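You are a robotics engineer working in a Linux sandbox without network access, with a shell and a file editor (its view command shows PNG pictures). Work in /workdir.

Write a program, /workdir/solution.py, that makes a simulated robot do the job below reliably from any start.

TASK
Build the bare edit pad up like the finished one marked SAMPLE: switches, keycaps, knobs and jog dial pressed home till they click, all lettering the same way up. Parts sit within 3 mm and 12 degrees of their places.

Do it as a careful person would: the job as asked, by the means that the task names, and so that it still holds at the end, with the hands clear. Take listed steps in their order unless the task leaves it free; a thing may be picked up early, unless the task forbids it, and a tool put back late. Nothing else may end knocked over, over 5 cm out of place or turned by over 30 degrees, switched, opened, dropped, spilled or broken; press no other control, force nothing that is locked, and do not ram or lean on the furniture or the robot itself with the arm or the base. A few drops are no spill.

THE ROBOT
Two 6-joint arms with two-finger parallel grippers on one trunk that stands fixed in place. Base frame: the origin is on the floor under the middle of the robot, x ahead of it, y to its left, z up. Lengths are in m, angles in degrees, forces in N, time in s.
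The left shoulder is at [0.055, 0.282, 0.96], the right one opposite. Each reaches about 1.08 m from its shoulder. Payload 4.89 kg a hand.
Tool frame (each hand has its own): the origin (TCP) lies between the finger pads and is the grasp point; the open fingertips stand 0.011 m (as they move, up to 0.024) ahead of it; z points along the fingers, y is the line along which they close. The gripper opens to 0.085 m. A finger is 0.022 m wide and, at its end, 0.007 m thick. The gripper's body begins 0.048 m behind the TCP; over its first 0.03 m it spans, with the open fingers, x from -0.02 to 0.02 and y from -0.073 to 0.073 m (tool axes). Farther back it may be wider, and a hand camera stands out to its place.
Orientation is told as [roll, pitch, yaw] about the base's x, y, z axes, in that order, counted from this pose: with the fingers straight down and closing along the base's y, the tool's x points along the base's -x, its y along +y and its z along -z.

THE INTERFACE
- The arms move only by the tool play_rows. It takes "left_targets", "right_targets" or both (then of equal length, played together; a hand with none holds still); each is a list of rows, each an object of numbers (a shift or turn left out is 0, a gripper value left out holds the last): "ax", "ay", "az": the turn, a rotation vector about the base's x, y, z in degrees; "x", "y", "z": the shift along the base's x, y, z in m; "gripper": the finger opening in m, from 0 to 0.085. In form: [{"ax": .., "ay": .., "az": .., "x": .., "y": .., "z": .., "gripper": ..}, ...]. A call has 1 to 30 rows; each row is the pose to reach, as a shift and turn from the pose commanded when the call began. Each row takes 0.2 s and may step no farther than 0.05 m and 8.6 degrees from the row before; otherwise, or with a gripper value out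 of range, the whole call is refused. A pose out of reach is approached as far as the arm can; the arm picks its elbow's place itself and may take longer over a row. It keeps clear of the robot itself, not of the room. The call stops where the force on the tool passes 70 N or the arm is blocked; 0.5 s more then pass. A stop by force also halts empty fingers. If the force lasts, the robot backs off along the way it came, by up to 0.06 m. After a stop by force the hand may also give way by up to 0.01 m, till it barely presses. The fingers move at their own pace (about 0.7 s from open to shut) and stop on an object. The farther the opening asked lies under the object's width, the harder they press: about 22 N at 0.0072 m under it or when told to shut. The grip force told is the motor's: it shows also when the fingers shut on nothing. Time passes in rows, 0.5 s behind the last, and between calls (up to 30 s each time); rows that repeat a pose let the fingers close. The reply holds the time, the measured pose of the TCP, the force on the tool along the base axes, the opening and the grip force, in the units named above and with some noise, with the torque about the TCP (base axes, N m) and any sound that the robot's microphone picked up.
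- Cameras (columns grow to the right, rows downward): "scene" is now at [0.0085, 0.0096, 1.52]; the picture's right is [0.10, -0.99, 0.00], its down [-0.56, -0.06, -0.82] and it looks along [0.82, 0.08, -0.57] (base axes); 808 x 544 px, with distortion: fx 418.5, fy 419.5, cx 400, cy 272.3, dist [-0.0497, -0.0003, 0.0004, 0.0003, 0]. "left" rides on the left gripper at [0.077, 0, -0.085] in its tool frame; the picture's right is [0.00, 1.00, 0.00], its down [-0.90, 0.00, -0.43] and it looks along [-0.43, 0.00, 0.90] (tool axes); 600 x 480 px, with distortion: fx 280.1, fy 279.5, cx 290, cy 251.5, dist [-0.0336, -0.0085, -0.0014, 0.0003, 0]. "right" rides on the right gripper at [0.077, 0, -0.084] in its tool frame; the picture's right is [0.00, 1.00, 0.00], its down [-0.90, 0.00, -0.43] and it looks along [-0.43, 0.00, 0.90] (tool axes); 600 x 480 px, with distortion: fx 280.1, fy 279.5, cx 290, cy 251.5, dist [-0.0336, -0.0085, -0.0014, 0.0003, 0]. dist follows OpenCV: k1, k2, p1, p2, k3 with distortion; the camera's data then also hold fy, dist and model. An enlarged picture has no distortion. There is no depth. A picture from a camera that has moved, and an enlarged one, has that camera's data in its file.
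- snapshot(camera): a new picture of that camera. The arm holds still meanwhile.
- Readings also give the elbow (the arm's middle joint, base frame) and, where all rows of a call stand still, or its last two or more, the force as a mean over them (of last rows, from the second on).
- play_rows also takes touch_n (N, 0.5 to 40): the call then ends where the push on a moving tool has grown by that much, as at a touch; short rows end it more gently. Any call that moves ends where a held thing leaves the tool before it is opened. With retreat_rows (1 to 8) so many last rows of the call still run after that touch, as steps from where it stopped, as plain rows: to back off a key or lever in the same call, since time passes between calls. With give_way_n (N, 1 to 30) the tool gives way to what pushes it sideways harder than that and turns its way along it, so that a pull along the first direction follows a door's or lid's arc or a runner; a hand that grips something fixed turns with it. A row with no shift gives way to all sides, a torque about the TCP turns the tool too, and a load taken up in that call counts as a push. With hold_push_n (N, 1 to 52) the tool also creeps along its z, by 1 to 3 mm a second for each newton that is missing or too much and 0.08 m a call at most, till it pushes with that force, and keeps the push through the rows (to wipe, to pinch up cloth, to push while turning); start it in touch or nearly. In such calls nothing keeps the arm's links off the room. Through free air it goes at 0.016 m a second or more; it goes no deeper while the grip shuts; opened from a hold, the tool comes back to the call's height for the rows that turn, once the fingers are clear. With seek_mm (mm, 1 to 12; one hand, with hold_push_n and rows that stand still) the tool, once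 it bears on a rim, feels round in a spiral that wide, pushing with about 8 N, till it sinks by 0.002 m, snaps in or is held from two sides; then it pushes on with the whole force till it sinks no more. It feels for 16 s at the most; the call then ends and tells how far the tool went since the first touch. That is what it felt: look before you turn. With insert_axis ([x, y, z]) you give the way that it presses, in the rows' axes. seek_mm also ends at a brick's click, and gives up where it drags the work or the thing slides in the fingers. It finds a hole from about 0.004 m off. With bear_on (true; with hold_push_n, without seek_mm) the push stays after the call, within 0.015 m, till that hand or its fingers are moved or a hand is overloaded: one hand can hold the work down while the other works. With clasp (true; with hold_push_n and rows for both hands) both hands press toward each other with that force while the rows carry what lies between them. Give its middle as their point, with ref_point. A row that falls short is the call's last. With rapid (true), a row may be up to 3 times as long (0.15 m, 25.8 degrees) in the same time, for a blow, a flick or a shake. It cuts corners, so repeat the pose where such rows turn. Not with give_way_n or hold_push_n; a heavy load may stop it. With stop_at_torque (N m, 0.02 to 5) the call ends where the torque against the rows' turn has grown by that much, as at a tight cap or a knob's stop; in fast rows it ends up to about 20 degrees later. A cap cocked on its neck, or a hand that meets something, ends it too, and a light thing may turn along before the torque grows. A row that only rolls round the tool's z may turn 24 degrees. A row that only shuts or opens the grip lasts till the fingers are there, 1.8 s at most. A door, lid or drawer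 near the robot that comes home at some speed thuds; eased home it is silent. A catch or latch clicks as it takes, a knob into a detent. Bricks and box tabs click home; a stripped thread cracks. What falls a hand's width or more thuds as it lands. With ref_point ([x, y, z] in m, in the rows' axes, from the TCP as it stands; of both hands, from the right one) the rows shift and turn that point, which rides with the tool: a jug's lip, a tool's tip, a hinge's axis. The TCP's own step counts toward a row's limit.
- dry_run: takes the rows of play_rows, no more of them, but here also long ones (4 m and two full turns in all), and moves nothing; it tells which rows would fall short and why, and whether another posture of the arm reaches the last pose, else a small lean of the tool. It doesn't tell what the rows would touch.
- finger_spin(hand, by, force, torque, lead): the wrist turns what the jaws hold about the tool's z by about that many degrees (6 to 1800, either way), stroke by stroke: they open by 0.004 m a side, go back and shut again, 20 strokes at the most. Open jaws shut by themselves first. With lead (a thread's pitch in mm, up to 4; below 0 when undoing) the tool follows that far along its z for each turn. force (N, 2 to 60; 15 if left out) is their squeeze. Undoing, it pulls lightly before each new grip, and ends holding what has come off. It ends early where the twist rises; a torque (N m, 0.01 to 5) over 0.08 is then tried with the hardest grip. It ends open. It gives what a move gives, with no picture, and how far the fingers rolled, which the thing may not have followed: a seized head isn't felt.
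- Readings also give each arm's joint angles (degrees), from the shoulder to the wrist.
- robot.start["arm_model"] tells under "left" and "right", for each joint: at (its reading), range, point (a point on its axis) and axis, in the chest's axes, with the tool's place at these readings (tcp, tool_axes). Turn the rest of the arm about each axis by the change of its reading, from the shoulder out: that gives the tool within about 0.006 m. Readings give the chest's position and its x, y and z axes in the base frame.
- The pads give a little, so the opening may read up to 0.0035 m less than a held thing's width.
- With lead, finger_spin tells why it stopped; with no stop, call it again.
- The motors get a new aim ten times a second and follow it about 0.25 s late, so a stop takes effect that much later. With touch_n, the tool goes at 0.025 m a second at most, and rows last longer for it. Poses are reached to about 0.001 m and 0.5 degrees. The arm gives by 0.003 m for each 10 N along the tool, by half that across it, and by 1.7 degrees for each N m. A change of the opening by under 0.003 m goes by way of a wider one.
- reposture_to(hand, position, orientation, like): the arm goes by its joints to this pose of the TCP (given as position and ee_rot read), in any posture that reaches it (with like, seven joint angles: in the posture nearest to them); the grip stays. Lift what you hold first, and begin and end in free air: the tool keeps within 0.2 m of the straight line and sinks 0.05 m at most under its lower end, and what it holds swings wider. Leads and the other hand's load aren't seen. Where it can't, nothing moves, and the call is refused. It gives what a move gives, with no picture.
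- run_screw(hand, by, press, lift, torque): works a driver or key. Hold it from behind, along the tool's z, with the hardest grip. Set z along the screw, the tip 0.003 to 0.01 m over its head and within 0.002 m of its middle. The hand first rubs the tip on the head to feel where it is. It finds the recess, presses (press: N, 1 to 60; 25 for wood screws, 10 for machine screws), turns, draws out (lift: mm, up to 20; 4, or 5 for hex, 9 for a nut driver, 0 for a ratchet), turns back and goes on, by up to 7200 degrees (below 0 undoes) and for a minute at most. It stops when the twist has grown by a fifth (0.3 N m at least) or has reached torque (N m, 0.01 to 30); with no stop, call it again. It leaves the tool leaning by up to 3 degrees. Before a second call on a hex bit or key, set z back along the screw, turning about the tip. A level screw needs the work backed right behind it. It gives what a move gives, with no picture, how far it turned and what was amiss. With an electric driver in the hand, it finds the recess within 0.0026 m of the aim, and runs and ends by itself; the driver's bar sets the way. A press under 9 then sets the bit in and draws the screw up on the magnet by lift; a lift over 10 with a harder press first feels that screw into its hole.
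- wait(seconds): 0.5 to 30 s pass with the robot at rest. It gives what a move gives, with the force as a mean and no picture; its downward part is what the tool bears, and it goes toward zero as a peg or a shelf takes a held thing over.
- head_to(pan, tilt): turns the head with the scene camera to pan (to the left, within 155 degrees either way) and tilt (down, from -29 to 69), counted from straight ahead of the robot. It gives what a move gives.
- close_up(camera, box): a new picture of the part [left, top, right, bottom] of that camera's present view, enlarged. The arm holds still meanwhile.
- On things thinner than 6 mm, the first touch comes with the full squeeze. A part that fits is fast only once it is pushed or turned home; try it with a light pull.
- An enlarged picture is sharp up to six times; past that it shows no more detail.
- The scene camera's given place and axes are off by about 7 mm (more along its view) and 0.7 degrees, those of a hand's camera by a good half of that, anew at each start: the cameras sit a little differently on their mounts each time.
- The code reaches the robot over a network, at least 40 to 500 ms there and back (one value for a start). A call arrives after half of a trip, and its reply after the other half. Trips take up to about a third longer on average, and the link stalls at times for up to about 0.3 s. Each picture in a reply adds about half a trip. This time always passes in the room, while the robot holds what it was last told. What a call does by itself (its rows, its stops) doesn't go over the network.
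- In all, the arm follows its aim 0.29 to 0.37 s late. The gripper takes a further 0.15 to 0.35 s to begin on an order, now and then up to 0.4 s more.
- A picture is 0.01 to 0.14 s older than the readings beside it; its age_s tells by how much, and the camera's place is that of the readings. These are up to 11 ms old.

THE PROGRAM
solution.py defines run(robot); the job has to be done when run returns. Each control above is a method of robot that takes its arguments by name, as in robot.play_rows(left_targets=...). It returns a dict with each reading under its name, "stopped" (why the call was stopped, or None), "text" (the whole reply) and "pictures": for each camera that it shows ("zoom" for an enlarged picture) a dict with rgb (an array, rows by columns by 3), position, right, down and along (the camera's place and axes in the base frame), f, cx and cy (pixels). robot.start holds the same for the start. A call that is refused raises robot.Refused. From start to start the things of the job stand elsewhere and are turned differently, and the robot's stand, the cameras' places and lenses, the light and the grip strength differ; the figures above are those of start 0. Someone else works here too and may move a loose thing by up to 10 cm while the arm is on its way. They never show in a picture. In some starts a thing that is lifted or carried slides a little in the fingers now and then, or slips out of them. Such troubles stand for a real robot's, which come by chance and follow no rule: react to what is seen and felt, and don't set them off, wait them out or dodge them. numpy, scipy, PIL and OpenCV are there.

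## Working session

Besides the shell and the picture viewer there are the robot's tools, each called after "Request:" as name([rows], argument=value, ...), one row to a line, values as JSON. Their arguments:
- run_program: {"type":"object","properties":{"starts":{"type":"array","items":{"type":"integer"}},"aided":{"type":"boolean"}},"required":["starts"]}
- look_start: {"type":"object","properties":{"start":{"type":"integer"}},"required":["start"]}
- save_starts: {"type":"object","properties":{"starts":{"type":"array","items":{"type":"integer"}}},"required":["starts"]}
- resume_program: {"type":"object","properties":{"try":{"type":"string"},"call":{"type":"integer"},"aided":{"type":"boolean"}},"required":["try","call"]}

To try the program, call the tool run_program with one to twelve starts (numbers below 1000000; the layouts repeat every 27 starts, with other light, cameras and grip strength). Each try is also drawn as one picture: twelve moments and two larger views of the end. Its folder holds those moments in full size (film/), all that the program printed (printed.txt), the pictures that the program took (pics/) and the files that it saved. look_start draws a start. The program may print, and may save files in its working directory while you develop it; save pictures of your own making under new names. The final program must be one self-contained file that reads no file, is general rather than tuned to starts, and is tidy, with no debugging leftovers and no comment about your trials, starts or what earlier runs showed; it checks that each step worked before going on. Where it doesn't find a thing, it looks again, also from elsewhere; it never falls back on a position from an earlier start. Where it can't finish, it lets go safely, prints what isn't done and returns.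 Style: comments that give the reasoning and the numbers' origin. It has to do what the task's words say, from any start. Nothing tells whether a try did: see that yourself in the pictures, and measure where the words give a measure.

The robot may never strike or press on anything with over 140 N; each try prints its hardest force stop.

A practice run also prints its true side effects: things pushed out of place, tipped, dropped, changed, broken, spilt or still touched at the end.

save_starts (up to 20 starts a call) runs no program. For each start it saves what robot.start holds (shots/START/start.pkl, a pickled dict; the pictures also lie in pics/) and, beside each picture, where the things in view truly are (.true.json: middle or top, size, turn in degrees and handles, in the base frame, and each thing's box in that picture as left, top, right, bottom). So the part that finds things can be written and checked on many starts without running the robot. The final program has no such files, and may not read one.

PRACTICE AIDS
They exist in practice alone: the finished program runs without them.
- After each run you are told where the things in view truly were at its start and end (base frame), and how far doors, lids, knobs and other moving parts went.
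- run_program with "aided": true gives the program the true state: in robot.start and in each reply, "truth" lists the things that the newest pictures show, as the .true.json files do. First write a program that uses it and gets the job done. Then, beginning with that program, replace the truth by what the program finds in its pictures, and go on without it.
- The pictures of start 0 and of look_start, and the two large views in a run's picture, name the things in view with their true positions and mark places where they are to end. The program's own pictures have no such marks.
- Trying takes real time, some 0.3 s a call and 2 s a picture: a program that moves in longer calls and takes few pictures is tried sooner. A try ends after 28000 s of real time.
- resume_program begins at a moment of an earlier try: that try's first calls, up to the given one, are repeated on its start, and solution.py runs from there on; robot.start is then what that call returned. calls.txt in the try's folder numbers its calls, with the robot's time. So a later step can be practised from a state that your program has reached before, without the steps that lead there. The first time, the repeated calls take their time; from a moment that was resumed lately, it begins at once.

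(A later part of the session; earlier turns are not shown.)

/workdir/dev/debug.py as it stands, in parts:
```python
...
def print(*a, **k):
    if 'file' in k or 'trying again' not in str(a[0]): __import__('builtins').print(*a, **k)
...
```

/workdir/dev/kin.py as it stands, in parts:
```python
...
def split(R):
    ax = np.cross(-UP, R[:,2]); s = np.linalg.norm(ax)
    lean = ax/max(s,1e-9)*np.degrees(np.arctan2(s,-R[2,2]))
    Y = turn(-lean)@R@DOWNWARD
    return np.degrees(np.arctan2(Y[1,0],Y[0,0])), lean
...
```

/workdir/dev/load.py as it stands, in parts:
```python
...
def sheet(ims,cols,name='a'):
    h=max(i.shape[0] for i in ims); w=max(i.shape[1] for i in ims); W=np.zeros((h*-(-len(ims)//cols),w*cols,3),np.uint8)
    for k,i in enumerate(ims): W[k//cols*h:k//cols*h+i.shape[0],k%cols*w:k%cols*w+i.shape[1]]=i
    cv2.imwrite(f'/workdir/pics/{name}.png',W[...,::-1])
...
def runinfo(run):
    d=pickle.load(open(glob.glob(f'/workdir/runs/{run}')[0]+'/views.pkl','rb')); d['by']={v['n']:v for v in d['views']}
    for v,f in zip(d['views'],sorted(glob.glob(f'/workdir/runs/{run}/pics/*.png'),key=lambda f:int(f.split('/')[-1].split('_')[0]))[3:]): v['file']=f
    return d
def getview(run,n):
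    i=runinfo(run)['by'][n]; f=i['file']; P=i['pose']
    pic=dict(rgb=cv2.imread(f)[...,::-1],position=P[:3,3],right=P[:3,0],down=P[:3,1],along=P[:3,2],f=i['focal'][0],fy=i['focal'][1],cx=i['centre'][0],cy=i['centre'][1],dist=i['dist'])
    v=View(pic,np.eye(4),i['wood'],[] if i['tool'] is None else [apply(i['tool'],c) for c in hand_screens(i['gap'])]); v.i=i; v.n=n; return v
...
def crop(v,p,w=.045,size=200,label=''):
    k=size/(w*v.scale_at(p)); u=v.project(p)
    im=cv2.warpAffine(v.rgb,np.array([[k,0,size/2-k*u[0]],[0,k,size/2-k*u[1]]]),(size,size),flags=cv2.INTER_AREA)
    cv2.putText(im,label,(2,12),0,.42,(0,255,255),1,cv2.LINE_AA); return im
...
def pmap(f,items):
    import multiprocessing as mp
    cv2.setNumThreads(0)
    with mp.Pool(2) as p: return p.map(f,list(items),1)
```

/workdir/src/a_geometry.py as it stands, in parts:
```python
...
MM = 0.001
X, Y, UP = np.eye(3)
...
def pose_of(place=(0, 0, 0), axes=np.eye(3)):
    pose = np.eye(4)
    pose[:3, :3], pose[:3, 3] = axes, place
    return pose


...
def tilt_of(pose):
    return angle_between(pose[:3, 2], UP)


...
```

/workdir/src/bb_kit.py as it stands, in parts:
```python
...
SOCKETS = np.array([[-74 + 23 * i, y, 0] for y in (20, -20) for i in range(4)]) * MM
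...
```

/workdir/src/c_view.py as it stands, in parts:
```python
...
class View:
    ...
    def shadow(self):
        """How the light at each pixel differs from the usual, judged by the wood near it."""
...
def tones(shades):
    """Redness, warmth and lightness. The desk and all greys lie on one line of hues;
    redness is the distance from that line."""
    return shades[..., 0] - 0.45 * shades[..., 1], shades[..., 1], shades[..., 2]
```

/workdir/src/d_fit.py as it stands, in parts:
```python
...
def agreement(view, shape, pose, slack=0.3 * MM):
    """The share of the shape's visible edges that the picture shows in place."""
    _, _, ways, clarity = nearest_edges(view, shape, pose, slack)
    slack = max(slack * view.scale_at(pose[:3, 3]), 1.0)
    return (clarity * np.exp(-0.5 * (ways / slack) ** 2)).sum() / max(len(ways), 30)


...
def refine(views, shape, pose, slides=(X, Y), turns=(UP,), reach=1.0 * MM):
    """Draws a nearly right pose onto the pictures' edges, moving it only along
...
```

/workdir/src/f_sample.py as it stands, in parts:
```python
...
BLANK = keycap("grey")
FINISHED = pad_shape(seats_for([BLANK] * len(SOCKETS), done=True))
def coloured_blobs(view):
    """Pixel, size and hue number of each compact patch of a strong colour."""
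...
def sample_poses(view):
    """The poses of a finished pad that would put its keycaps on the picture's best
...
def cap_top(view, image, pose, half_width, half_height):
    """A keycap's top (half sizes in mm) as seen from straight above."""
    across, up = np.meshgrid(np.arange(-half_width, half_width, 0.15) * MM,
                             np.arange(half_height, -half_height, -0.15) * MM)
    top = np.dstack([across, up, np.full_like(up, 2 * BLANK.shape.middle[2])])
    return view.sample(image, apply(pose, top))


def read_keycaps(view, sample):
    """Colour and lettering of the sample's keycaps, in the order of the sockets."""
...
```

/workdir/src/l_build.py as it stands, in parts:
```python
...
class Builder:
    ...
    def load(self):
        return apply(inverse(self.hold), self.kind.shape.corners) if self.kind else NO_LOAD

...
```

```bash
cd /workdir && export OMP_NUM_THREADS=1 && cat > dev/tsam2.py <<'E'
exec(open('dev/load.py').read())
def f(run):
    out=[]
    for i in runinfo(run)['views'][:14]:
        if i['name']!='scene' or i['wood'] is None or np.any(i['dist']): continue
        v=getview(run,i['n']); P=sample_poses(v); sc=[]
        for pose in P:
            for reach in (4*MM,2*MM): pose=refine([v],FINISHED,pose,(X,Y,UP),(X,Y,UP),reach)
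            sc.append((round(agreement(v,FINISHED,pose),2),round(tilt_of(pose))))
        out.append((run,i['n'],len(coloured_blobs(v)),sc))
    return out
for o in pmap(f,[r.split('/')[-1] for r in sorted(glob.glob('runs/014*'))]):
    for l in o[:6]: print(*l)
E
python dev/tsam2.py; cat runs/014_start25/log.txt | grep -v settle | cut -c1-170 | head -230
```

```text
014_start0 9 14 [(0.85, 61), (0.85, 61), (0.66, 62), (0.61, 59)]
014_start0 10 8 [(0.84, 61), (0.75, 59), (0.65, 61), (0.57, 59)]
014_start0 11 8 [(0.66, 62), (0.51, 55), (0.84, 61), (0.74, 59)]
014_start0 12 11 [(0.83, 61), (0.78, 60), (0.67, 62), (0.62, 59)]
014_start0 13 8 [(0.83, 61), (0.75, 59), (0.64, 62), (0.59, 60)]
014_start0 14 8 [(0.66, 62), (0.56, 58), (0.84, 61), (0.75, 59)]
014_start10 9 11 [(0.57, 59), (0.64, 63), (0.82, 63), (0.82, 63)]
014_start10 10 10 [(0.61, 63), (0.59, 62), (0.79, 63), (0.67, 59)]
014_start10 11 11 [(0.61, 63), (0.55, 61), (0.79, 63), (0.67, 59)]
014_start10 12 11 [(0.63, 63), (0.56, 59), (0.8, 63), (0.71, 58)]
014_start10 13 9 [(0.61, 63), (0.57, 61), (0.79, 63), (0.76, 62)]
014_start10 14 11 [(0.61, 63), (0.54, 61), (0.79, 63), (0.67, 59)]
014_start16 9 11 [(0.81, 62), (0.78, 60), (0.63, 62), (0.46, 46)]
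014_start16 10 8 [(0.8, 62), (0.75, 60), (0.62, 62), (0.45, 45)]
014_start16 11 8 [(0.8, 62), (0.67, 57), (0.64, 62), (0.47, 44)]
014_start16 12 9 [(0.79, 62), (0.76, 59), (0.63, 62), (0.49, 42)]
014_start16 13 8 [(0.8, 62), (0.75, 59), (0.62, 62), (0.44, 45)]
014_start16 14 8 [(0.79, 62), (0.74, 59), (0.64, 62), (0.46, 45)]
014_start19 9 1 []
014_start19 10 12 [(0.87, 62), (0.61, 62), (0.69, 62), (0.57, 57)]
014_start19 11 10 [(0.85, 62), (0.58, 62), (0.65, 62), (0.49, 62)]
014_start19 12 12 [(0.84, 62), (0.59, 63), (0.66, 62), (0.46, 57)]
014_start19 13 1 []
014_start19 14 13 [(0.87, 62), (0.66, 61), (0.87, 62), (0.86, 63)]
014_start2 9 2 []
014_start2 10 10 [(0.84, 63), (0.51, 53), (0.68, 63), (0.44, 51)]
014_start2 11 9 [(0.85, 63), (0.44, 56), (0.66, 63), (0.45, 48)]
014_start2 12 8 [(0.84, 63), (0.42, 54), (0.67, 63), (0.44, 48)]
014_start2 13 1 []
014_start2 14 13 [(0.84, 63), (0.49, 55), (0.84, 62), (0.5, 53)]
014_start25 9 6 []
014_start25 10 12 [(0.86, 62), (0.84, 61), (0.68, 62), (0.67, 61)]
014_start25 11 12 [(0.85, 62), (0.81, 61), (0.67, 62), (0.65, 62)]
014_start25 12 10 [(0.85, 62), (0.8, 61), (0.66, 62), (0.65, 61)]
014_start25 15 10 [(0.88, 62), (0.87, 62), (0.83, 62), (0.83, 62)]
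014_start25 16 13 [(0.87, 62), (0.71, 61), (0.71, 62), (0.62, 62)]
014_start3 9 11 [(0.79, 62), (0.7, 59), (0.6, 63), (0.6, 63)]
014_start3 10 10 [(0.59, 63), (0.59, 62), (0.79, 62), (0.7, 58)]
014_start3 11 10 [(0.6, 63), (0.59, 62), (0.79, 62), (0.68, 59)]
014_start3 12 10 [(0.67, 63), (0.67, 62), (0.79, 62), (0.71, 59)]
014_start3 13 10 [(0.59, 63), (0.6, 62), (0.79, 62), (0.69, 59)]
014_start3 14 10 [(0.59, 63), (0.59, 62), (0.79, 62), (0.67, 59)]
014_start4 9 5 []
014_start4 10 10 [(0.84, 63), (0.54, 61), (0.67, 63), (0.43, 56)]
014_start4 11 11 [(0.84, 63), (0.52, 60), (0.67, 63), (0.43, 54)]
014_start4 12 8 [(0.83, 63), (0.52, 61), (0.66, 63), (0.42, 57)]
014_start4 13 2 []
014_start4 14 4 []
  12     9 sample [ 884.3 -178.   834. ] yaw -88.6 tilt 61.5 ['blu', 'ora', 'pur', 'whi', 'red', 'gre', 'bla', 'yel']
  18    13 survey
  30    39 mount 4 [1.1 2.9 0.2] [ 0.2 -0.2  0.1] [814.   95.  804.7] yaw -177.2 tilt 0.0 miss 0.04
  31    39 mount 1 [  4.9   0.1 -11. ] [0.5 0.7 0.6] [814.   95.  804.7] yaw -177.2 tilt 0.0 miss 0.01
  44    65 mount 4 [-0.8 -2.5  7.7] [ 0.4 -0.4  0.1] [813.9  94.7 804.7] yaw -177.1 tilt 0.0 miss 0.08
  49    72     pad 49 True 0.91 moved [-0.2  0.4  0. ] -0.08 cpu 1.1
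  53    72 survey
  61    85   id switch [57, 61] [878.2 180.6 790.7] -> switch q 0.89 [878.3 180.6 780.3] yaw 36.2 tilt 0.0 cpu 1.6
  61    85   grasp switch cost 0.3 left seat slant 3 lean 3 stretch 0.740 roll 44 clash 0.0 cpu 0.0
  68    98   picked switch gap 15.5
  71   101     pad 71 True 0.91 moved [ 0.4 -0.1  0. ] 0.02 cpu 0.1
  75   106     held switch 75 0.86 0.86 [0. 0. 0.] gap 15.5
  75   106     pad 75 True 0.98 moved [ 0.1 -0.   0. ] -0.03 cpu 0.0
  77   110    ! play_rows stopped in row 9 (left hand): it sank and bears again, or is held from ['heard: snap']
  77   110   press switch True end [-0.1  0.2  0.2] : it sank and bears again, or is held from two 
  81   114   home switch True 81 q 0.90 [0.1 0.  0. ] yaw -0.5 tilt 0.0
  81   114 SEAT 0 switch True
  89   124   id switch [85, 89] [863.2  -8.4 787.7] -> switch q 0.91 [862.9  -9.2 780.3] yaw 52.1 tilt 0.0 cpu 1.6
  89   124   grasp switch cost 0.7 left seat slant 3 lean 3 stretch 0.794 roll -18 clash 0.0 cpu 0.0
  99   142   picked switch gap 15.8
 102   146     pad 102 True 0.90 moved [-0.3 -0.4  0. ] -0.10 cpu 0.1
 105   149     held switch 105 0.92 0.92 [0. 0. 0.] gap 15.8
 105   149     pad 105 True 0.95 moved [0.4 0.4 0. ] 0.13 cpu 0.0
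 107   153    ! play_rows stopped in row 8 (left hand): it sank and bears again, or is held from ['heard: snap']
 107   153   press switch True end [-0.1 -0.2 -0.1] : it sank and bears again, or is held from two 
 111   157   home switch True 111 q 0.90 [0.1 0.  0. ] yaw -0.6 tilt 0.0
 111   157 SEAT 1 switch True
 119   167   id switch [115, 119] [902.2 323.1 790.7] -> switch q 0.88 [902.2 322.6 780.3] yaw 11.9 tilt 0.0 cpu 1.6
 119   167   grasp switch cost 0.1 left seat slant 0 lean 0 stretch 0.743 roll 9 clash 0.0 cpu 0.0
 126   180   picked switch gap 15.6
 129   184     pad 129 True 0.90 moved [-0.4 -0.5  0. ] -0.08 cpu 0.2
 133   188     held switch 133 0.88 0.88 [0. 0. 0.] gap 15.6
 133   188     pad 133 True 0.88 moved [0.3 0.2 0. ] 0.05 cpu 0.1
 135   192    ! play_rows stopped in row 8 (left hand): it sank and bears again, or is held from ['heard: snap']
 135   192   press switch True end [-0.1  0.2  0.3] : it sank and bears again, or is held from two 
 139   196   home switch True 139 q 0.89 [-0.1 -0.1  0. ] yaw -0.6 tilt 0.0
 139   196 SEAT 2 switch True
 147   205   id switch [143, 147] [759.7  -6.9 787.7] -> switch q 0.88 [759.5  -7.1 780.3] yaw 5.5 tilt 0.0 cpu 1.6
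 147   205   grasp switch cost 0.1 left seat slant 0 lean 0 stretch 0.715 roll 28 clash 0.0 cpu 0.0
 154   217   picked switch gap 15.4
 157   220     pad 157 True 0.88 moved [-0.4 -0.5  0. ] -0.07 cpu 0.2
 160   224     held switch 160 0.83 0.83 [0. 0. 0.] gap 15.4
 160   224     pad 160 True 0.89 moved [0.4 0.5 0. ] 0.05 cpu 0.0
 164   230    ! play_rows stopped in row 8 (left hand): it sank and bears again, or is held from ['heard: snap']
 164   230   press switch True end [-0.3  0.1 -0.1] : it sank and bears again, or is held from two 
 168   233   home switch True 168 q 0.87 [-0.1  0.1  0. ] yaw -0.8 tilt 0.0
 168   233 SEAT 3 switch True
 176   242   id switch [172, 176] [ 744.7 -125.4  787.7] -> switch q 0.85 [ 744.3 -126.1  780.3] yaw 26.1 tilt 0.0 cpu 1.6
 176   242   grasp switch cost 0.1 left seat slant 0 lean 0 stretch 0.771 roll -34 clash 0.0 cpu 0.0
 184   257   picked switch gap 15.6
 187   260     pad 187 True 0.89 moved [-0.5  0.2  0. ] -0.07 cpu 0.4
 193   267     held switch 193 0.88 0.88 [0. 0. 0.] gap 15.6
 193   267     pad 193 True 0.96 moved [0.3 0.1 0. ] -0.02 cpu 0.0
 197   273    ! play_rows stopped in row 8 (left hand): it sank and bears again, or is held from ['heard: snap']
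 197   273   press switch True end [-0.4  0.2  0.3] : it sank and bears again, or is held from two 
 201   277   home switch True 201 q 0.87 [0.1 0.  0. ] yaw 0.5 tilt 0.0
 201   277 SEAT 4 switch True
 209   286   id switch [205, 209] [720.7 228.6 793.7] -> switch q 0.88 [720.9 228.8 780.3] yaw 62.6 tilt 0.0 cpu 1.6
 209   286   grasp switch cost 0.3 left seat slant 3 lean 3 stretch 0.580 roll 68 clash 0.0 cpu 0.0
 217   304   picked switch gap 15.8
 220   308     pad 220 True 0.78 moved [-0.5 -0.2  0. ] 0.05 cpu 0.2
 224   313     held switch 224 0.74 0.94 [-0.3 -0.1  0. ] gap 15.8
 224   313     pad 224 True 0.90 moved [0.5 0.1 0. ] 0.06 cpu 0.0
 227   318    ! play_rows stopped in row 9 (left hand): it sank and bears again, or is held from ['heard: snap']
 227   318   press switch True end [-0.3  0.3 -0. ] : it sank and bears again, or is held from two 
 231   322   home switch True 231 q 0.91 [ 0.4 -0.1  0. ] yaw -0.1 tilt 0.0
 231   322 SEAT 5 switch True
 235   326   nothing switch [ 744.7 -126.9  788.3]
 243   336   id switch [239, 243] [ 777.7 -219.9  790.7] -> black keycap q 0.91 [ 778.  -220.3  780.3] yaw -77.2 tilt 0.0 cpu 2.0 0.97 0.08 0.74 0.05
 243   336   nothing switch [ 777.7 -222.9  788.3]
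 251   348   id switch [247, 251] [851.2 401.1 787.7] -> switch q 0.82 [851.6 401.5 780.3] yaw 52.4 tilt 0.0 cpu 1.7
 251   348   grasp switch cost 0.1 left seat slant 0 lean 0 stretch 0.687 roll 44 clash 0.0 cpu 0.0
 254   357 MISHAP it is no longer where it was
 259   361   nothing switch [851.6 401.5 787.7]
 267   369   id switch [263, 267] [879.7 339.6 787.7] -> switch q 0.87 [879.6 338.8 780.3] yaw 51.9 tilt 0.0 cpu 1.6
 267   369   grasp switch cost 0.1 left seat slant 0 lean 0 stretch 0.719 roll -42 clash 0.0 cpu 0.0
 274   384   picked switch gap 15.7
 277   387     pad 277 True 0.80 moved [-0.7 -0.3  0. ] 0.01 cpu 0.2
 281   392     held switch 281 0.57 0.91 [-0.5 -0.1  0. ] gap 15.7
 281   392     pad 281 True 0.88 moved [0.6 0.4 0. ] -0.02 cpu 0.0
 283   396    ! play_rows stopped in row 9 (left hand): it sank and bears again, or is held from ['heard: snap']
 283   396   press switch True end [-0.1 -0.3  0. ] : it sank and bears again, or is held from two 
 287   400   home switch True 287 q 0.88 [0.  0.1 0. ] yaw -0.7 tilt 0.0
 287   400 SEAT 6 switch True
 291   405   nothing switch [765.7 380.1 788.3]
 299   415   id switch [295, 299] [720.7 320.1 793.7] -> switch q 0.86 [720.9 319.8 780.3] yaw 42.9 tilt 0.0 cpu 1.4
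 299   415   grasp switch cost 0.1 left seat slant 0 lean 0 stretch 0.562 roll 40 clash 0.0 cpu 0.0
 306   427   picked switch gap 15.7
 309   431     pad 309 True 0.80 moved [-0.2 -0.3  0. ] -0.06 cpu 0.2
 313   436     held switch 313 0.91 0.91 [0. 0. 0.] gap 15.7
 313   436     pad 313 True 0.84 moved [0.1 0.2 0. ] 0.04 cpu 0.1
 315   439    ! play_rows stopped in row 9 (left hand): it sank and bears again, or is held from ['heard: snap']
 315   439   press switch True end [0.1 0.  0.2] : it sank and bears again, or is held from two 
 319   443   home switch True 319 q 0.91 [-0.1 -0.2  0. ] yaw -0.5 tilt 0.0
 319   443 SEAT 7 switch True
 327   451   id blue keycap [323, 327] [714.7 -23.4 791.9] -> blue keycap q 0.96 [715.9 -24.1 780.3] yaw 178.8 tilt 0.0 cpu 0.7 0.97 0.10 0.87 0.12
 327   451   grasp blue keycap cost 9.4 left seat slant 3 lean 3 stretch 0.679 roll -68 clash 8.4 cpu 0.0
 327   451   grasp blue keycap cost 13.4 left DESK slant 10 lean 10 stretch 0.712 roll -64 clash 4.8 cpu 0.1
 334   462   picked blue keycap gap 17.6
 337   465     pad 337 True 0.81 moved [-0.   0.2  0. ] 0.05 cpu 0.2
 341   470     held blue keycap 341 0.64 0.85 [ 0.1 -0.3 -0. ] gap 17.6
 341   470     pad 341 True 0.85 moved [ 0.  -0.1  0. ] 0.05 cpu 0.1
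 343   474    ! play_rows stopped in row 8 (left hand): it sank and bears again, or is held from ['heard: snap']
 343   474   press blue keycap True end [-0.2 -0.5  0.1] : it sank and bears again, or is held from two 
 347   478   home blue keycap True 347 q 0.87 [-0.   0.1  0. ] yaw -0.3 tilt 0.0
 347   478 SEAT 8 blue keycap True
 356   495   id orange keycap [352, 356] [ 932.2 -353.4  788.9] -> orange keycap q 0.98 [ 933.2 -354.7  780.3] yaw -16.5 tilt 0.0 cpu 0.6 0.93 0.07 0.77 0.05
 356   495   grasp orange keycap cost 10.7 right DESK slant 0 lean 0 stretch 0.770 roll -12 clash 7.0 cpu 0.0
 364   508   picked orange keycap gap 17.4
 366   514    ! play_rows stopped in row 1 (right hand): the force on the tool changed by as muc []
 368   517   set down [764.6 -93.7 785.9]
 376   524   id orange keycap [372, 376] [764.6 -95.2 785.9] -> orange keycap q 0.96 [765.2 -94.6 780.3] yaw 29.5 tilt 0.0 cpu 0.6 0.94 0.05 0.78 0.05
 376   524   grasp orange keycap cost 0.9 left seat slant 0 lean 0 stretch 0.768 roll -123 clash 0.0 cpu 0.0
 386   543   picked orange keycap gap 17.7
 389   550     pad 389 True 0.75 moved [-0.1 -0.3  0. ] -0.13 cpu 0.2
 394   556     held orange keycap 394 0.64 0.87 [-0.  -0.5  0. ] gap 17.7
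 394   556     pad 394 True 0.89 moved [0.4 0.2 0. ] 0.04 cpu 0.1
 397   560    ! play_rows stopped in row 8 (left hand): it sank and bears again, or is held from ['heard: snap']
 397   560   press orange keycap True end [-0.2 -0.3 -0. ] : it sank and bears again, or is held from two 
 401   564   home orange keycap True 401 q 1.02 [ 0.1 -0.3  0. ] yaw -0.3 tilt 0.0
 401   564 SEAT 9 orange keycap True
 409   574   id purple keycap [405, 409] [929.2   9.6 785.9] -> purple keycap q 1.00 [929.5  10.5 780.3] yaw 171.0 tilt 0.0 cpu 0.7 0.97 0.13 0.78 0.14
 409   574   grasp purple keycap cost 7.9 left seat slant 12 lean 12 stretch 0.804 roll 8 clash 0.0 cpu 0.0
 409   574   grasp purple keycap cost 10.6 left DESK slant 15 lean 15 stretch 0.792 roll 8 clash 0.0 cpu 0.0
 418   590   picked purple keycap gap 17.5
 421   592     pad 421 True 0.78 moved [-0.7  0.   0. ] 0.08 cpu 0.3
 427   599     held purple keycap 427 0.38 0.63 [-1.   0.   0.2] gap 17.5
 427   599     pad 427 True 0.87 moved [0.5 0.  0. ] 0.01 cpu 0.1
 429   603    ! play_rows stopped in row 8 (left hand): it sank and bears again, or is held from ['heard: snap']
 429   603   press purple keycap True end [ 0.1 -0.1 -0.3] : it sank and bears again, or is held from two 
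 433   607   home purple keycap True 433 q 1.00 [-0.2  0.2  0. ] yaw -0.6 tilt 0.0
 433   607 SEAT 10 purple keycap True
 441   616   id white keycap [437, 441] [872.2 -56.4 785.9] -> white keycap q 1.00 [872.5 -55.7 780.3] yaw 14.9 tilt 0.0 cpu 1.7 0.97 0.10 0.86 0.12
 441   616   grasp white keycap cost 18.7 left seat slant 18 lean 18 stretch 0.780 roll -56 clash 4.1 cpu 0.0
 441   616   grasp white keycap cost 15.6 left DESK slant 20 lean 20 stretch 0.774 roll -56 clash 4.0 cpu 0.1
 450   634   picked white keycap gap 17.6
 454   642   set down [765.1 -32.  785.7]
 462   651   id white keycap [458, 462] [763.6 -32.  785.9] -> white keycap q 1.00 [764.6 -32.3 780.3] yaw 29.5 tilt 0.0 cpu 1.7 0.97 0.12 0.87 0.10
 462   651   grasp white keycap cost 0.2 left seat slant 0 lean 0 stretch 0.732 roll -127 clash 0.0 cpu 0.0
 470   667   picked white keycap gap 18.3
 473   673     pad 473 True 0.80 moved [-0.6 -0.6  0. ] -0.10 cpu 0.6
 477   679     held white keycap 477 0.62 0.62 [0. 0. 0.] gap 17.5
 477   679     pad 477 True 0.83 moved [0.4 0.4 0. ] 0.06 cpu 0.1
 479   682    ! play_rows stopped in row 8 (left hand): it sank and bears again, or is held from ['heard: snap']
 479   682   press white keycap True end [-0.  -0.  -0.1] : it sank and bears again, or is held from two 
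 483   686   home white keycap True 483 q 0.93 [-0.2  0.2  0. ] yaw -0.5 tilt 0.0
 483   686 SEAT 11 white keycap True
 491   694   id red keycap [487, 491] [798.7 -62.4 785.9] -> red keycap q 0.95 [798.1 -62.3 780.3] yaw -88.8 tilt 0.0 cpu 1.7 0.97 0.24 0.60 0.24
 491   694   grasp red keycap cost 0.1 left seat slant 0 lean 0 stretch 0.776 roll 26 clash 0.0 cpu 0.0
 500   709   picked red keycap gap 17.7
 503   714     pad 503 True 0.80 moved [-0.3  0.3  0. ] 0.04 cpu 0.6
 508   720     held red keycap 508 0.59 0.59 [0. 0. 0.] gap 17.7
 508   720     pad 508 True 0.79 moved [ 0.  -0.4  0. ] 0.04 cpu 0.3
 513   727    ! play_rows stopped in row 8 (left hand): it sank and bears again, or is held from ['heard: snap']
 513   727   press red keycap True end [-0.1  0.2  0. ] : it sank and bears again, or is held from two 
 517   731   home red keycap True 517 q 0.94 [-0.3  0.   0. ] yaw -0.2 tilt 0.0
 517   731 SEAT 12 red keycap True
 525   738   id green keycap [521, 525] [816.7  -5.4 785.9] -> green keycap q 0.94 [816.6  -6.1 780.3] yaw 163.3 tilt 0.0 cpu 0.7 0.97 0.10 0.71 0.11
 525   738   grasp green keycap cost 11.3 left seat slant 3 lean 3 stretch 0.766 roll -85 clash 5.3 cpu 0.0
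 525   738   grasp green keycap cost 8.8 left DESK slant 0 lean 0 stretch 0.763 roll -86 clash 5.6 cpu 0.0
 533   749   picked green keycap gap 17.7
 535   753    ! play_rows stopped in row 1 (left hand): the force on the tool changed by as much []
 537   756   set down [765.6  -9.6 786.2]
 545   763   id green keycap [541, 545] [764.1  -9.6 785.9] -> green keycap q 0.93 [764.5  -9.1 780.3] yaw 150.3 tilt 0.0 cpu 0.7 0.97 0.08 0.72 0.07
 545   763   grasp green keycap cost 14.8 left seat slant 3 lean 3 stretch 0.719 roll 81 clash 8.8 cpu 0.0
 545   763   grasp green keycap cost 12.6 left DESK slant 5 lean 5 stretch 0.720 roll 84 clash 7.5 cpu 0.1
 554   779   picked green keycap gap 18.0
 558   786   set down [766.  -51.9 785.9]
 566   793   id green keycap [562, 566] [764.5 -51.9 785.9] -> green keycap q 0.97 [765.3 -51.4 780.3] yaw 149.9 tilt 0.0 cpu 0.7 0.97 0.10 0.71 0.11
 566   793   grasp green keycap cost 0.1 left seat slant 0 lean 0 stretch 0.743 roll -5 clash 0.0 cpu 0.0
 573   805   picked green keycap gap 18.0
 576   808     pad 576 True 0.81 moved [-0.4  0.2  0. ] -0.18 cpu 0.3
 580   813     held green keycap 580 0.62 0.83 [ 0.  -0.4  0. ] gap 18.0
 580   813     pad 580 True 0.85 moved [0.5 0.2 0. ] -0.06 cpu 0.1
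 585   820    ! play_rows stopped in row 8 (left hand): it sank and bears again, or is held from ['heard: snap']
 585   820   press green keycap True end [-0.1 -0.   0.2] : it sank and bears again, or is held from two 
 589   823   home green keycap True 589 q 1.03 [ 0.1 -0.4  0. ] yaw -0.3 tilt 0.0
 589   823 SEAT 13 green keycap True
 597   832   id black keycap [593, 597] [765.7 378.6 794.9] -> knob q 0.89 [764.9 378.8 780.3] yaw -7.2 tilt 0.0 cpu 1.1
 597   832   nothing black keycap [765.7 380.1 788.3]
 605   843   id black keycap [601, 605] [915.7 398.1 794.9] -> knob q 0.87 [916.2 398.5 780.3] yaw 9.8 tilt 0.0 cpu 1.1
 605   843   nothing black keycap [915.7 398.1 788.3]
 613   854   id black keycap [609, 613] [ 777.7 -219.9  788.9] -> black keycap q 0.93 [ 778.4 -220.6  780.3] yaw -77.0 tilt 0.0 cpu 2.0 0.97 0.08 0.74 0.07
 613   854   grasp black keycap cost 8.3 right seat slant 12 lean 12 stretch 0.639 roll 102 clash 0.0 cpu 0.0
 613   854   grasp black keycap cost 3.8 right DESK slant 0 lean 0 stretch 0.639 roll 8 clash 0.0 cpu 0.0
 622   875   picked black keycap gap 17.5
 626   881   set down [ 765.7 -115.   786. ]
 634   889   id black keycap [630, 634] [ 767.2 -116.5  785.9] -> black keycap q 0.93 [ 766.6 -116.9  780.3] yaw -59.7 tilt 0.0 cpu 2.1 0.99 0.06 0.76 0.06
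 634   889   grasp black keycap cost 0.9 left seat slant 0 lean 0 stretch 0.782 roll 149 clash 0.0 cpu 0.0
 644   910   picked black keycap gap 18.0
 647   916     pad 647 True 0.82 moved [-0.6 -0.2  0. ] 0.25 cpu 0.3
 652   922     held black keycap 652 0.61 0.61 [0. 0. 0.] gap 18.0
 652   922     pad 652 True 0.86 moved [0.5 0.3 0. ] -0.07 cpu 0.1
 656   927    ! play_rows stopped in row 8 (left hand): it sank and bears again, or is held from ['heard: snap']
 656   927   press black keycap True end [ 0.1 -0.1 -0.1] : it sank and bears again, or is held from two 
 660   931   home black keycap True 660 q 1.01 [ 0.1 -0.1  0. ] yaw 0.0 tilt 0.0
 660   931 SEAT 14 black keycap True
 668   941   id yellow keycap [664, 668] [ 818.2 -110.4  785.9] -> yellow keycap q 0.95 [ 818.3 -110.4  780.3] yaw -73.1 tilt 0.0 cpu 0.7 0.90 0.14 0.69 0.13
 668   941   grasp yellow keycap cost 9.6 left seat slant 9 lean 9 stretch 0.795 roll 45 clash 0.0 cpu 0.0
 668   941   grasp yellow keycap cost 5.2 right DESK slant 0 lean 0 stretch 0.713 roll 4 clash 1.4 cpu 0.0
 678   961   picked yellow keycap gap 17.2
 682   968   set down [785.9 -73.6 785.8]
 690   975   id yellow keycap [686, 690] [785.9 -75.1 785.9] -> yellow keycap q 0.99 [786.1 -74.4 780.3] yaw -60.3 tilt 0.0 cpu 0.7 0.93 0.14 0.69 0.14
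 690   975   grasp yellow keycap cost 0.9 left seat slant 0 lean 0 stretch 0.773 roll 145 clash 0.0 cpu 0.0
 702   998   picked yellow keycap gap 18.0
 705  1003     pad 705 True 0.84 moved [-0.4 -0.5  0. ] 0.11 cpu 0.7
 708  1007     held yellow keycap 708 0.60 0.60 [0. 0. 0.] gap 18.0
 708  1007     pad 708 True 0.85 moved [0.2 0.4 0. ] 0.00 cpu 0.3
 710  1011    ! play_rows stopped in row 8 (left hand): it sank and bears again, or is held from ['heard: snap']
 710  1011   press yellow keycap True end [ 0.1 -0.   0.1] : it sank and bears again, or is held from two 
 714  1015   home yellow keycap True 714 q 1.02 [0. 0. 0.] yaw -0.5 tilt 0.0
 714  1015 SEAT 15 yellow keycap True
 722  1025   id knob [718, 722] [915.7 398.1 791.5] -> knob q 0.92 [916.3 398.9 780.3] yaw 13.2 tilt 0.0 cpu 1.1
 722  1025   grasp knob cost 0.1 left seat slant 0 lean 0 stretch 0.751 roll -39 clash 0.0 cpu 0.1
 730  1041   picked knob gap 18.7
 733  1045     pad 733 True 0.81 moved [-0.3 -0.   0. ] 0.05 cpu 0.3
 736  1049     held knob 736 0.88 0.88 [0. 0. 0.] gap 18.7
 736  1049     pad 736 True 0.77 moved [ 0.4 -0.4  0. ] -0.10 cpu 0.1
 738  1053    ! play_rows stopped in row 10 (left hand): it sank and bears again, or is held fro ['heard: snap']
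 738  1053   press knob True end [0.1 0.1 0.2] ): it sank and bears again, or is held from two
 742  1057   home knob True 742 q 0.95 [0.1 0.1 0. ] yaw 4.2 tilt 0.0
 742  1057 SEAT 16 knob True
 746  1061   nothing knob [915.7 401.1 788.3]
 754  1069   id knob [750, 754] [765.7 378.6 794.5] -> knob q 0.86 [764.8 378.9 780.3] yaw -16.4 tilt 0.0 cpu 1.2
 754  1069   grasp knob cost 0.1 left seat slant 0 lean 0 stretch 0.600 roll 6 clash 0.0 cpu 0.1
 763  1083   picked knob gap 19.0
 766  1087     pad 766 True 0.86 moved [ 0.4 -0.2  0. ] 0.32 cpu 0.7
 770  1092     held knob 770 0.74 0.74 [0. 0. 0.] gap 19.0
 770  1092     pad 770 True 0.87 moved [0.2 0.3 0. ] 0.03 cpu 0.1
 772  1098    ! play_rows stopped in row 10 (left hand): it sank and bears again, or is held fro ['heard: snap']
```

```bash
cd /workdir && export OMP_NUM_THREADS=1 && cat > dev/tsam2.py <<'E'
exec(open('dev/load.py').read())
def f(run):
    R=runinfo(run); S=R['sample']; out=[]
    ns=[i['n'] for i in R['views'][:20] if i['name']=='scene' and i['wood'] is not None and not np.any(i['dist'])]
    n=max(ns,key=lambda n:R['by'][n]['focal'][0]); v=getview(run,n); S=refine([v],FINISHED,S,(X,Y,UP),(X,Y,UP))
    s=run+' '+' '.join(k.name[:3] for k in read_keycaps(v,S))
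    for j in (0,3,6):
        pose=S@pose_of(SOCKETS[j]+UP*BLANK.home)
        s+=' | %s %s'%(np.array(tones(np.median(cap_top(v,np.float32(v.shades-v.wood),pose,6.5,6.5),(0,1)))),'%.2f'%np.median(cap_top(v,v.shadow(),pose,6.5,6.5),(0,1))[2])
    return s,crop(v,S[:3,3],.24,330,run)
r=pmap(f,[r.split('/')[-1] for r in sorted(glob.glob('runs/01[124]*'))])
for s,_ in r: print(s)
sheet([i for _,i in r[-8:]],4)
E
python dev/tsam2.py
```

```text
011_start54 blu ora pur whi red gre whi yel | [-0.24 -1.04 -0.22] -0.20 | [-0.04 -0.36  0.45] -0.12 | [-0.   -0.42 -1.03] -0.79
011_start55 blu ora pur whi red gre bla yel | [-0.25 -1.02 -0.24] -0.09 | [-0.05 -0.36  0.57] -0.01 | [-0.02 -0.43 -0.97] -0.52
011_start58 blu ora pur whi red gre whi yel | [-0.24 -1.03 -0.12] -0.20 | [-0.05 -0.37  0.58] -0.07 | [-0.02 -0.43 -0.85] -0.45
011_start59 blu ora pur whi red gre whi yel | [-0.25 -1.04 -0.13] -0.21 | [-0.04 -0.37  0.58] -0.01 | [-0.02 -0.42 -0.87] -0.67
012_start16 blu ora pur whi red gre whi yel | [-0.24 -1.03 -0.1 ] -0.14 | [-0.03 -0.36  0.42] -0.20 | [ 0.01 -0.42 -1.02] -0.77
012_start19 blu ora pur whi red gre bla yel | [-0.24 -1.02 -0.14] -0.32 | [-0.05 -0.38  0.53] -0.68 | [ 0.01 -0.44 -0.88] -0.43
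012_start2 blu ora pur whi red gre whi yel | [-0.25 -1.03 -0.19] -0.24 | [-0.04 -0.38  0.5 ] -0.04 | [-0.   -0.43 -0.95] -0.57
012_start25 blu ora pur whi red gre whi yel | [-0.26 -1.03 -0.11] -0.31 | [-0.05 -0.37  0.58] -0.03 | [-0.03 -0.43 -0.85] -0.74
012_start3 blu ora pur whi red gre whi yel | [-0.24 -1.02 -0.15] -0.23 | [-0.04 -0.36  0.55] -0.01 | [-0.02 -0.42 -0.88] -0.62
012_start4 blu ora pur whi red gre whi yel | [-0.25 -1.03 -0.18] -0.18 | [-0.04 -0.36  0.53] -0.07 | [-0.   -0.43 -0.94] -0.56
014_start0 blu ora pur whi red gre bla yel | [-0.23 -1.02 -0.2 ] -0.18 | [-0.04 -0.35  0.44] -0.04 | [-0.01 -0.43 -1.01] -0.54
014_start10 blu ora pur whi red gre whi yel | [-0.08 -0.96 -0.16] -0.18 | [-0.03 -0.37  0.39] -0.09 | [ 0.   -0.42 -0.9 ] -0.92
014_start16 blu ora pur whi red gre bla yel | [-0.12 -0.91 -0.12] -0.15 | [-0.02 -0.37  0.32] -0.14 | [-0.02 -0.39 -1.04] -0.70
014_start19 whi whi whi whi red gre bla whi | [-0.02 -0.52 -0.49] -0.53 | [-0.03 -0.45 -0.45] -0.88 | [ 0.01 -0.45 -0.82] -0.42
014_start2 blu ora pur whi red bla yel whi | [-0.03 -0.63 -0.74] -0.12 | [-0.03 -0.43 -0.54] -0.02 | [-0.   -0.39 -0.95] -0.51
014_start25 blu ora pur whi red gre whi yel | [-0.26 -1.03 -0.11] -0.31 | [-0.05 -0.37  0.59] -0.03 | [-0.03 -0.43 -0.85] -0.74
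014_start3 bla bla bla bla whi whi whi whi | [-0.03 -0.47 -0.54] -0.19 | [-0.04 -0.45 -0.58] -0.06 | [-0.05 -0.4  -0.74] -0.66
014_start4 ora pur whi bla gre bla yel whi | [ 0.13 -0.4  -0.8 ] -0.18 | [-0.05 -0.45 -0.59] -0.06 | [-0.28  0.41 -0.87] -0.56
```

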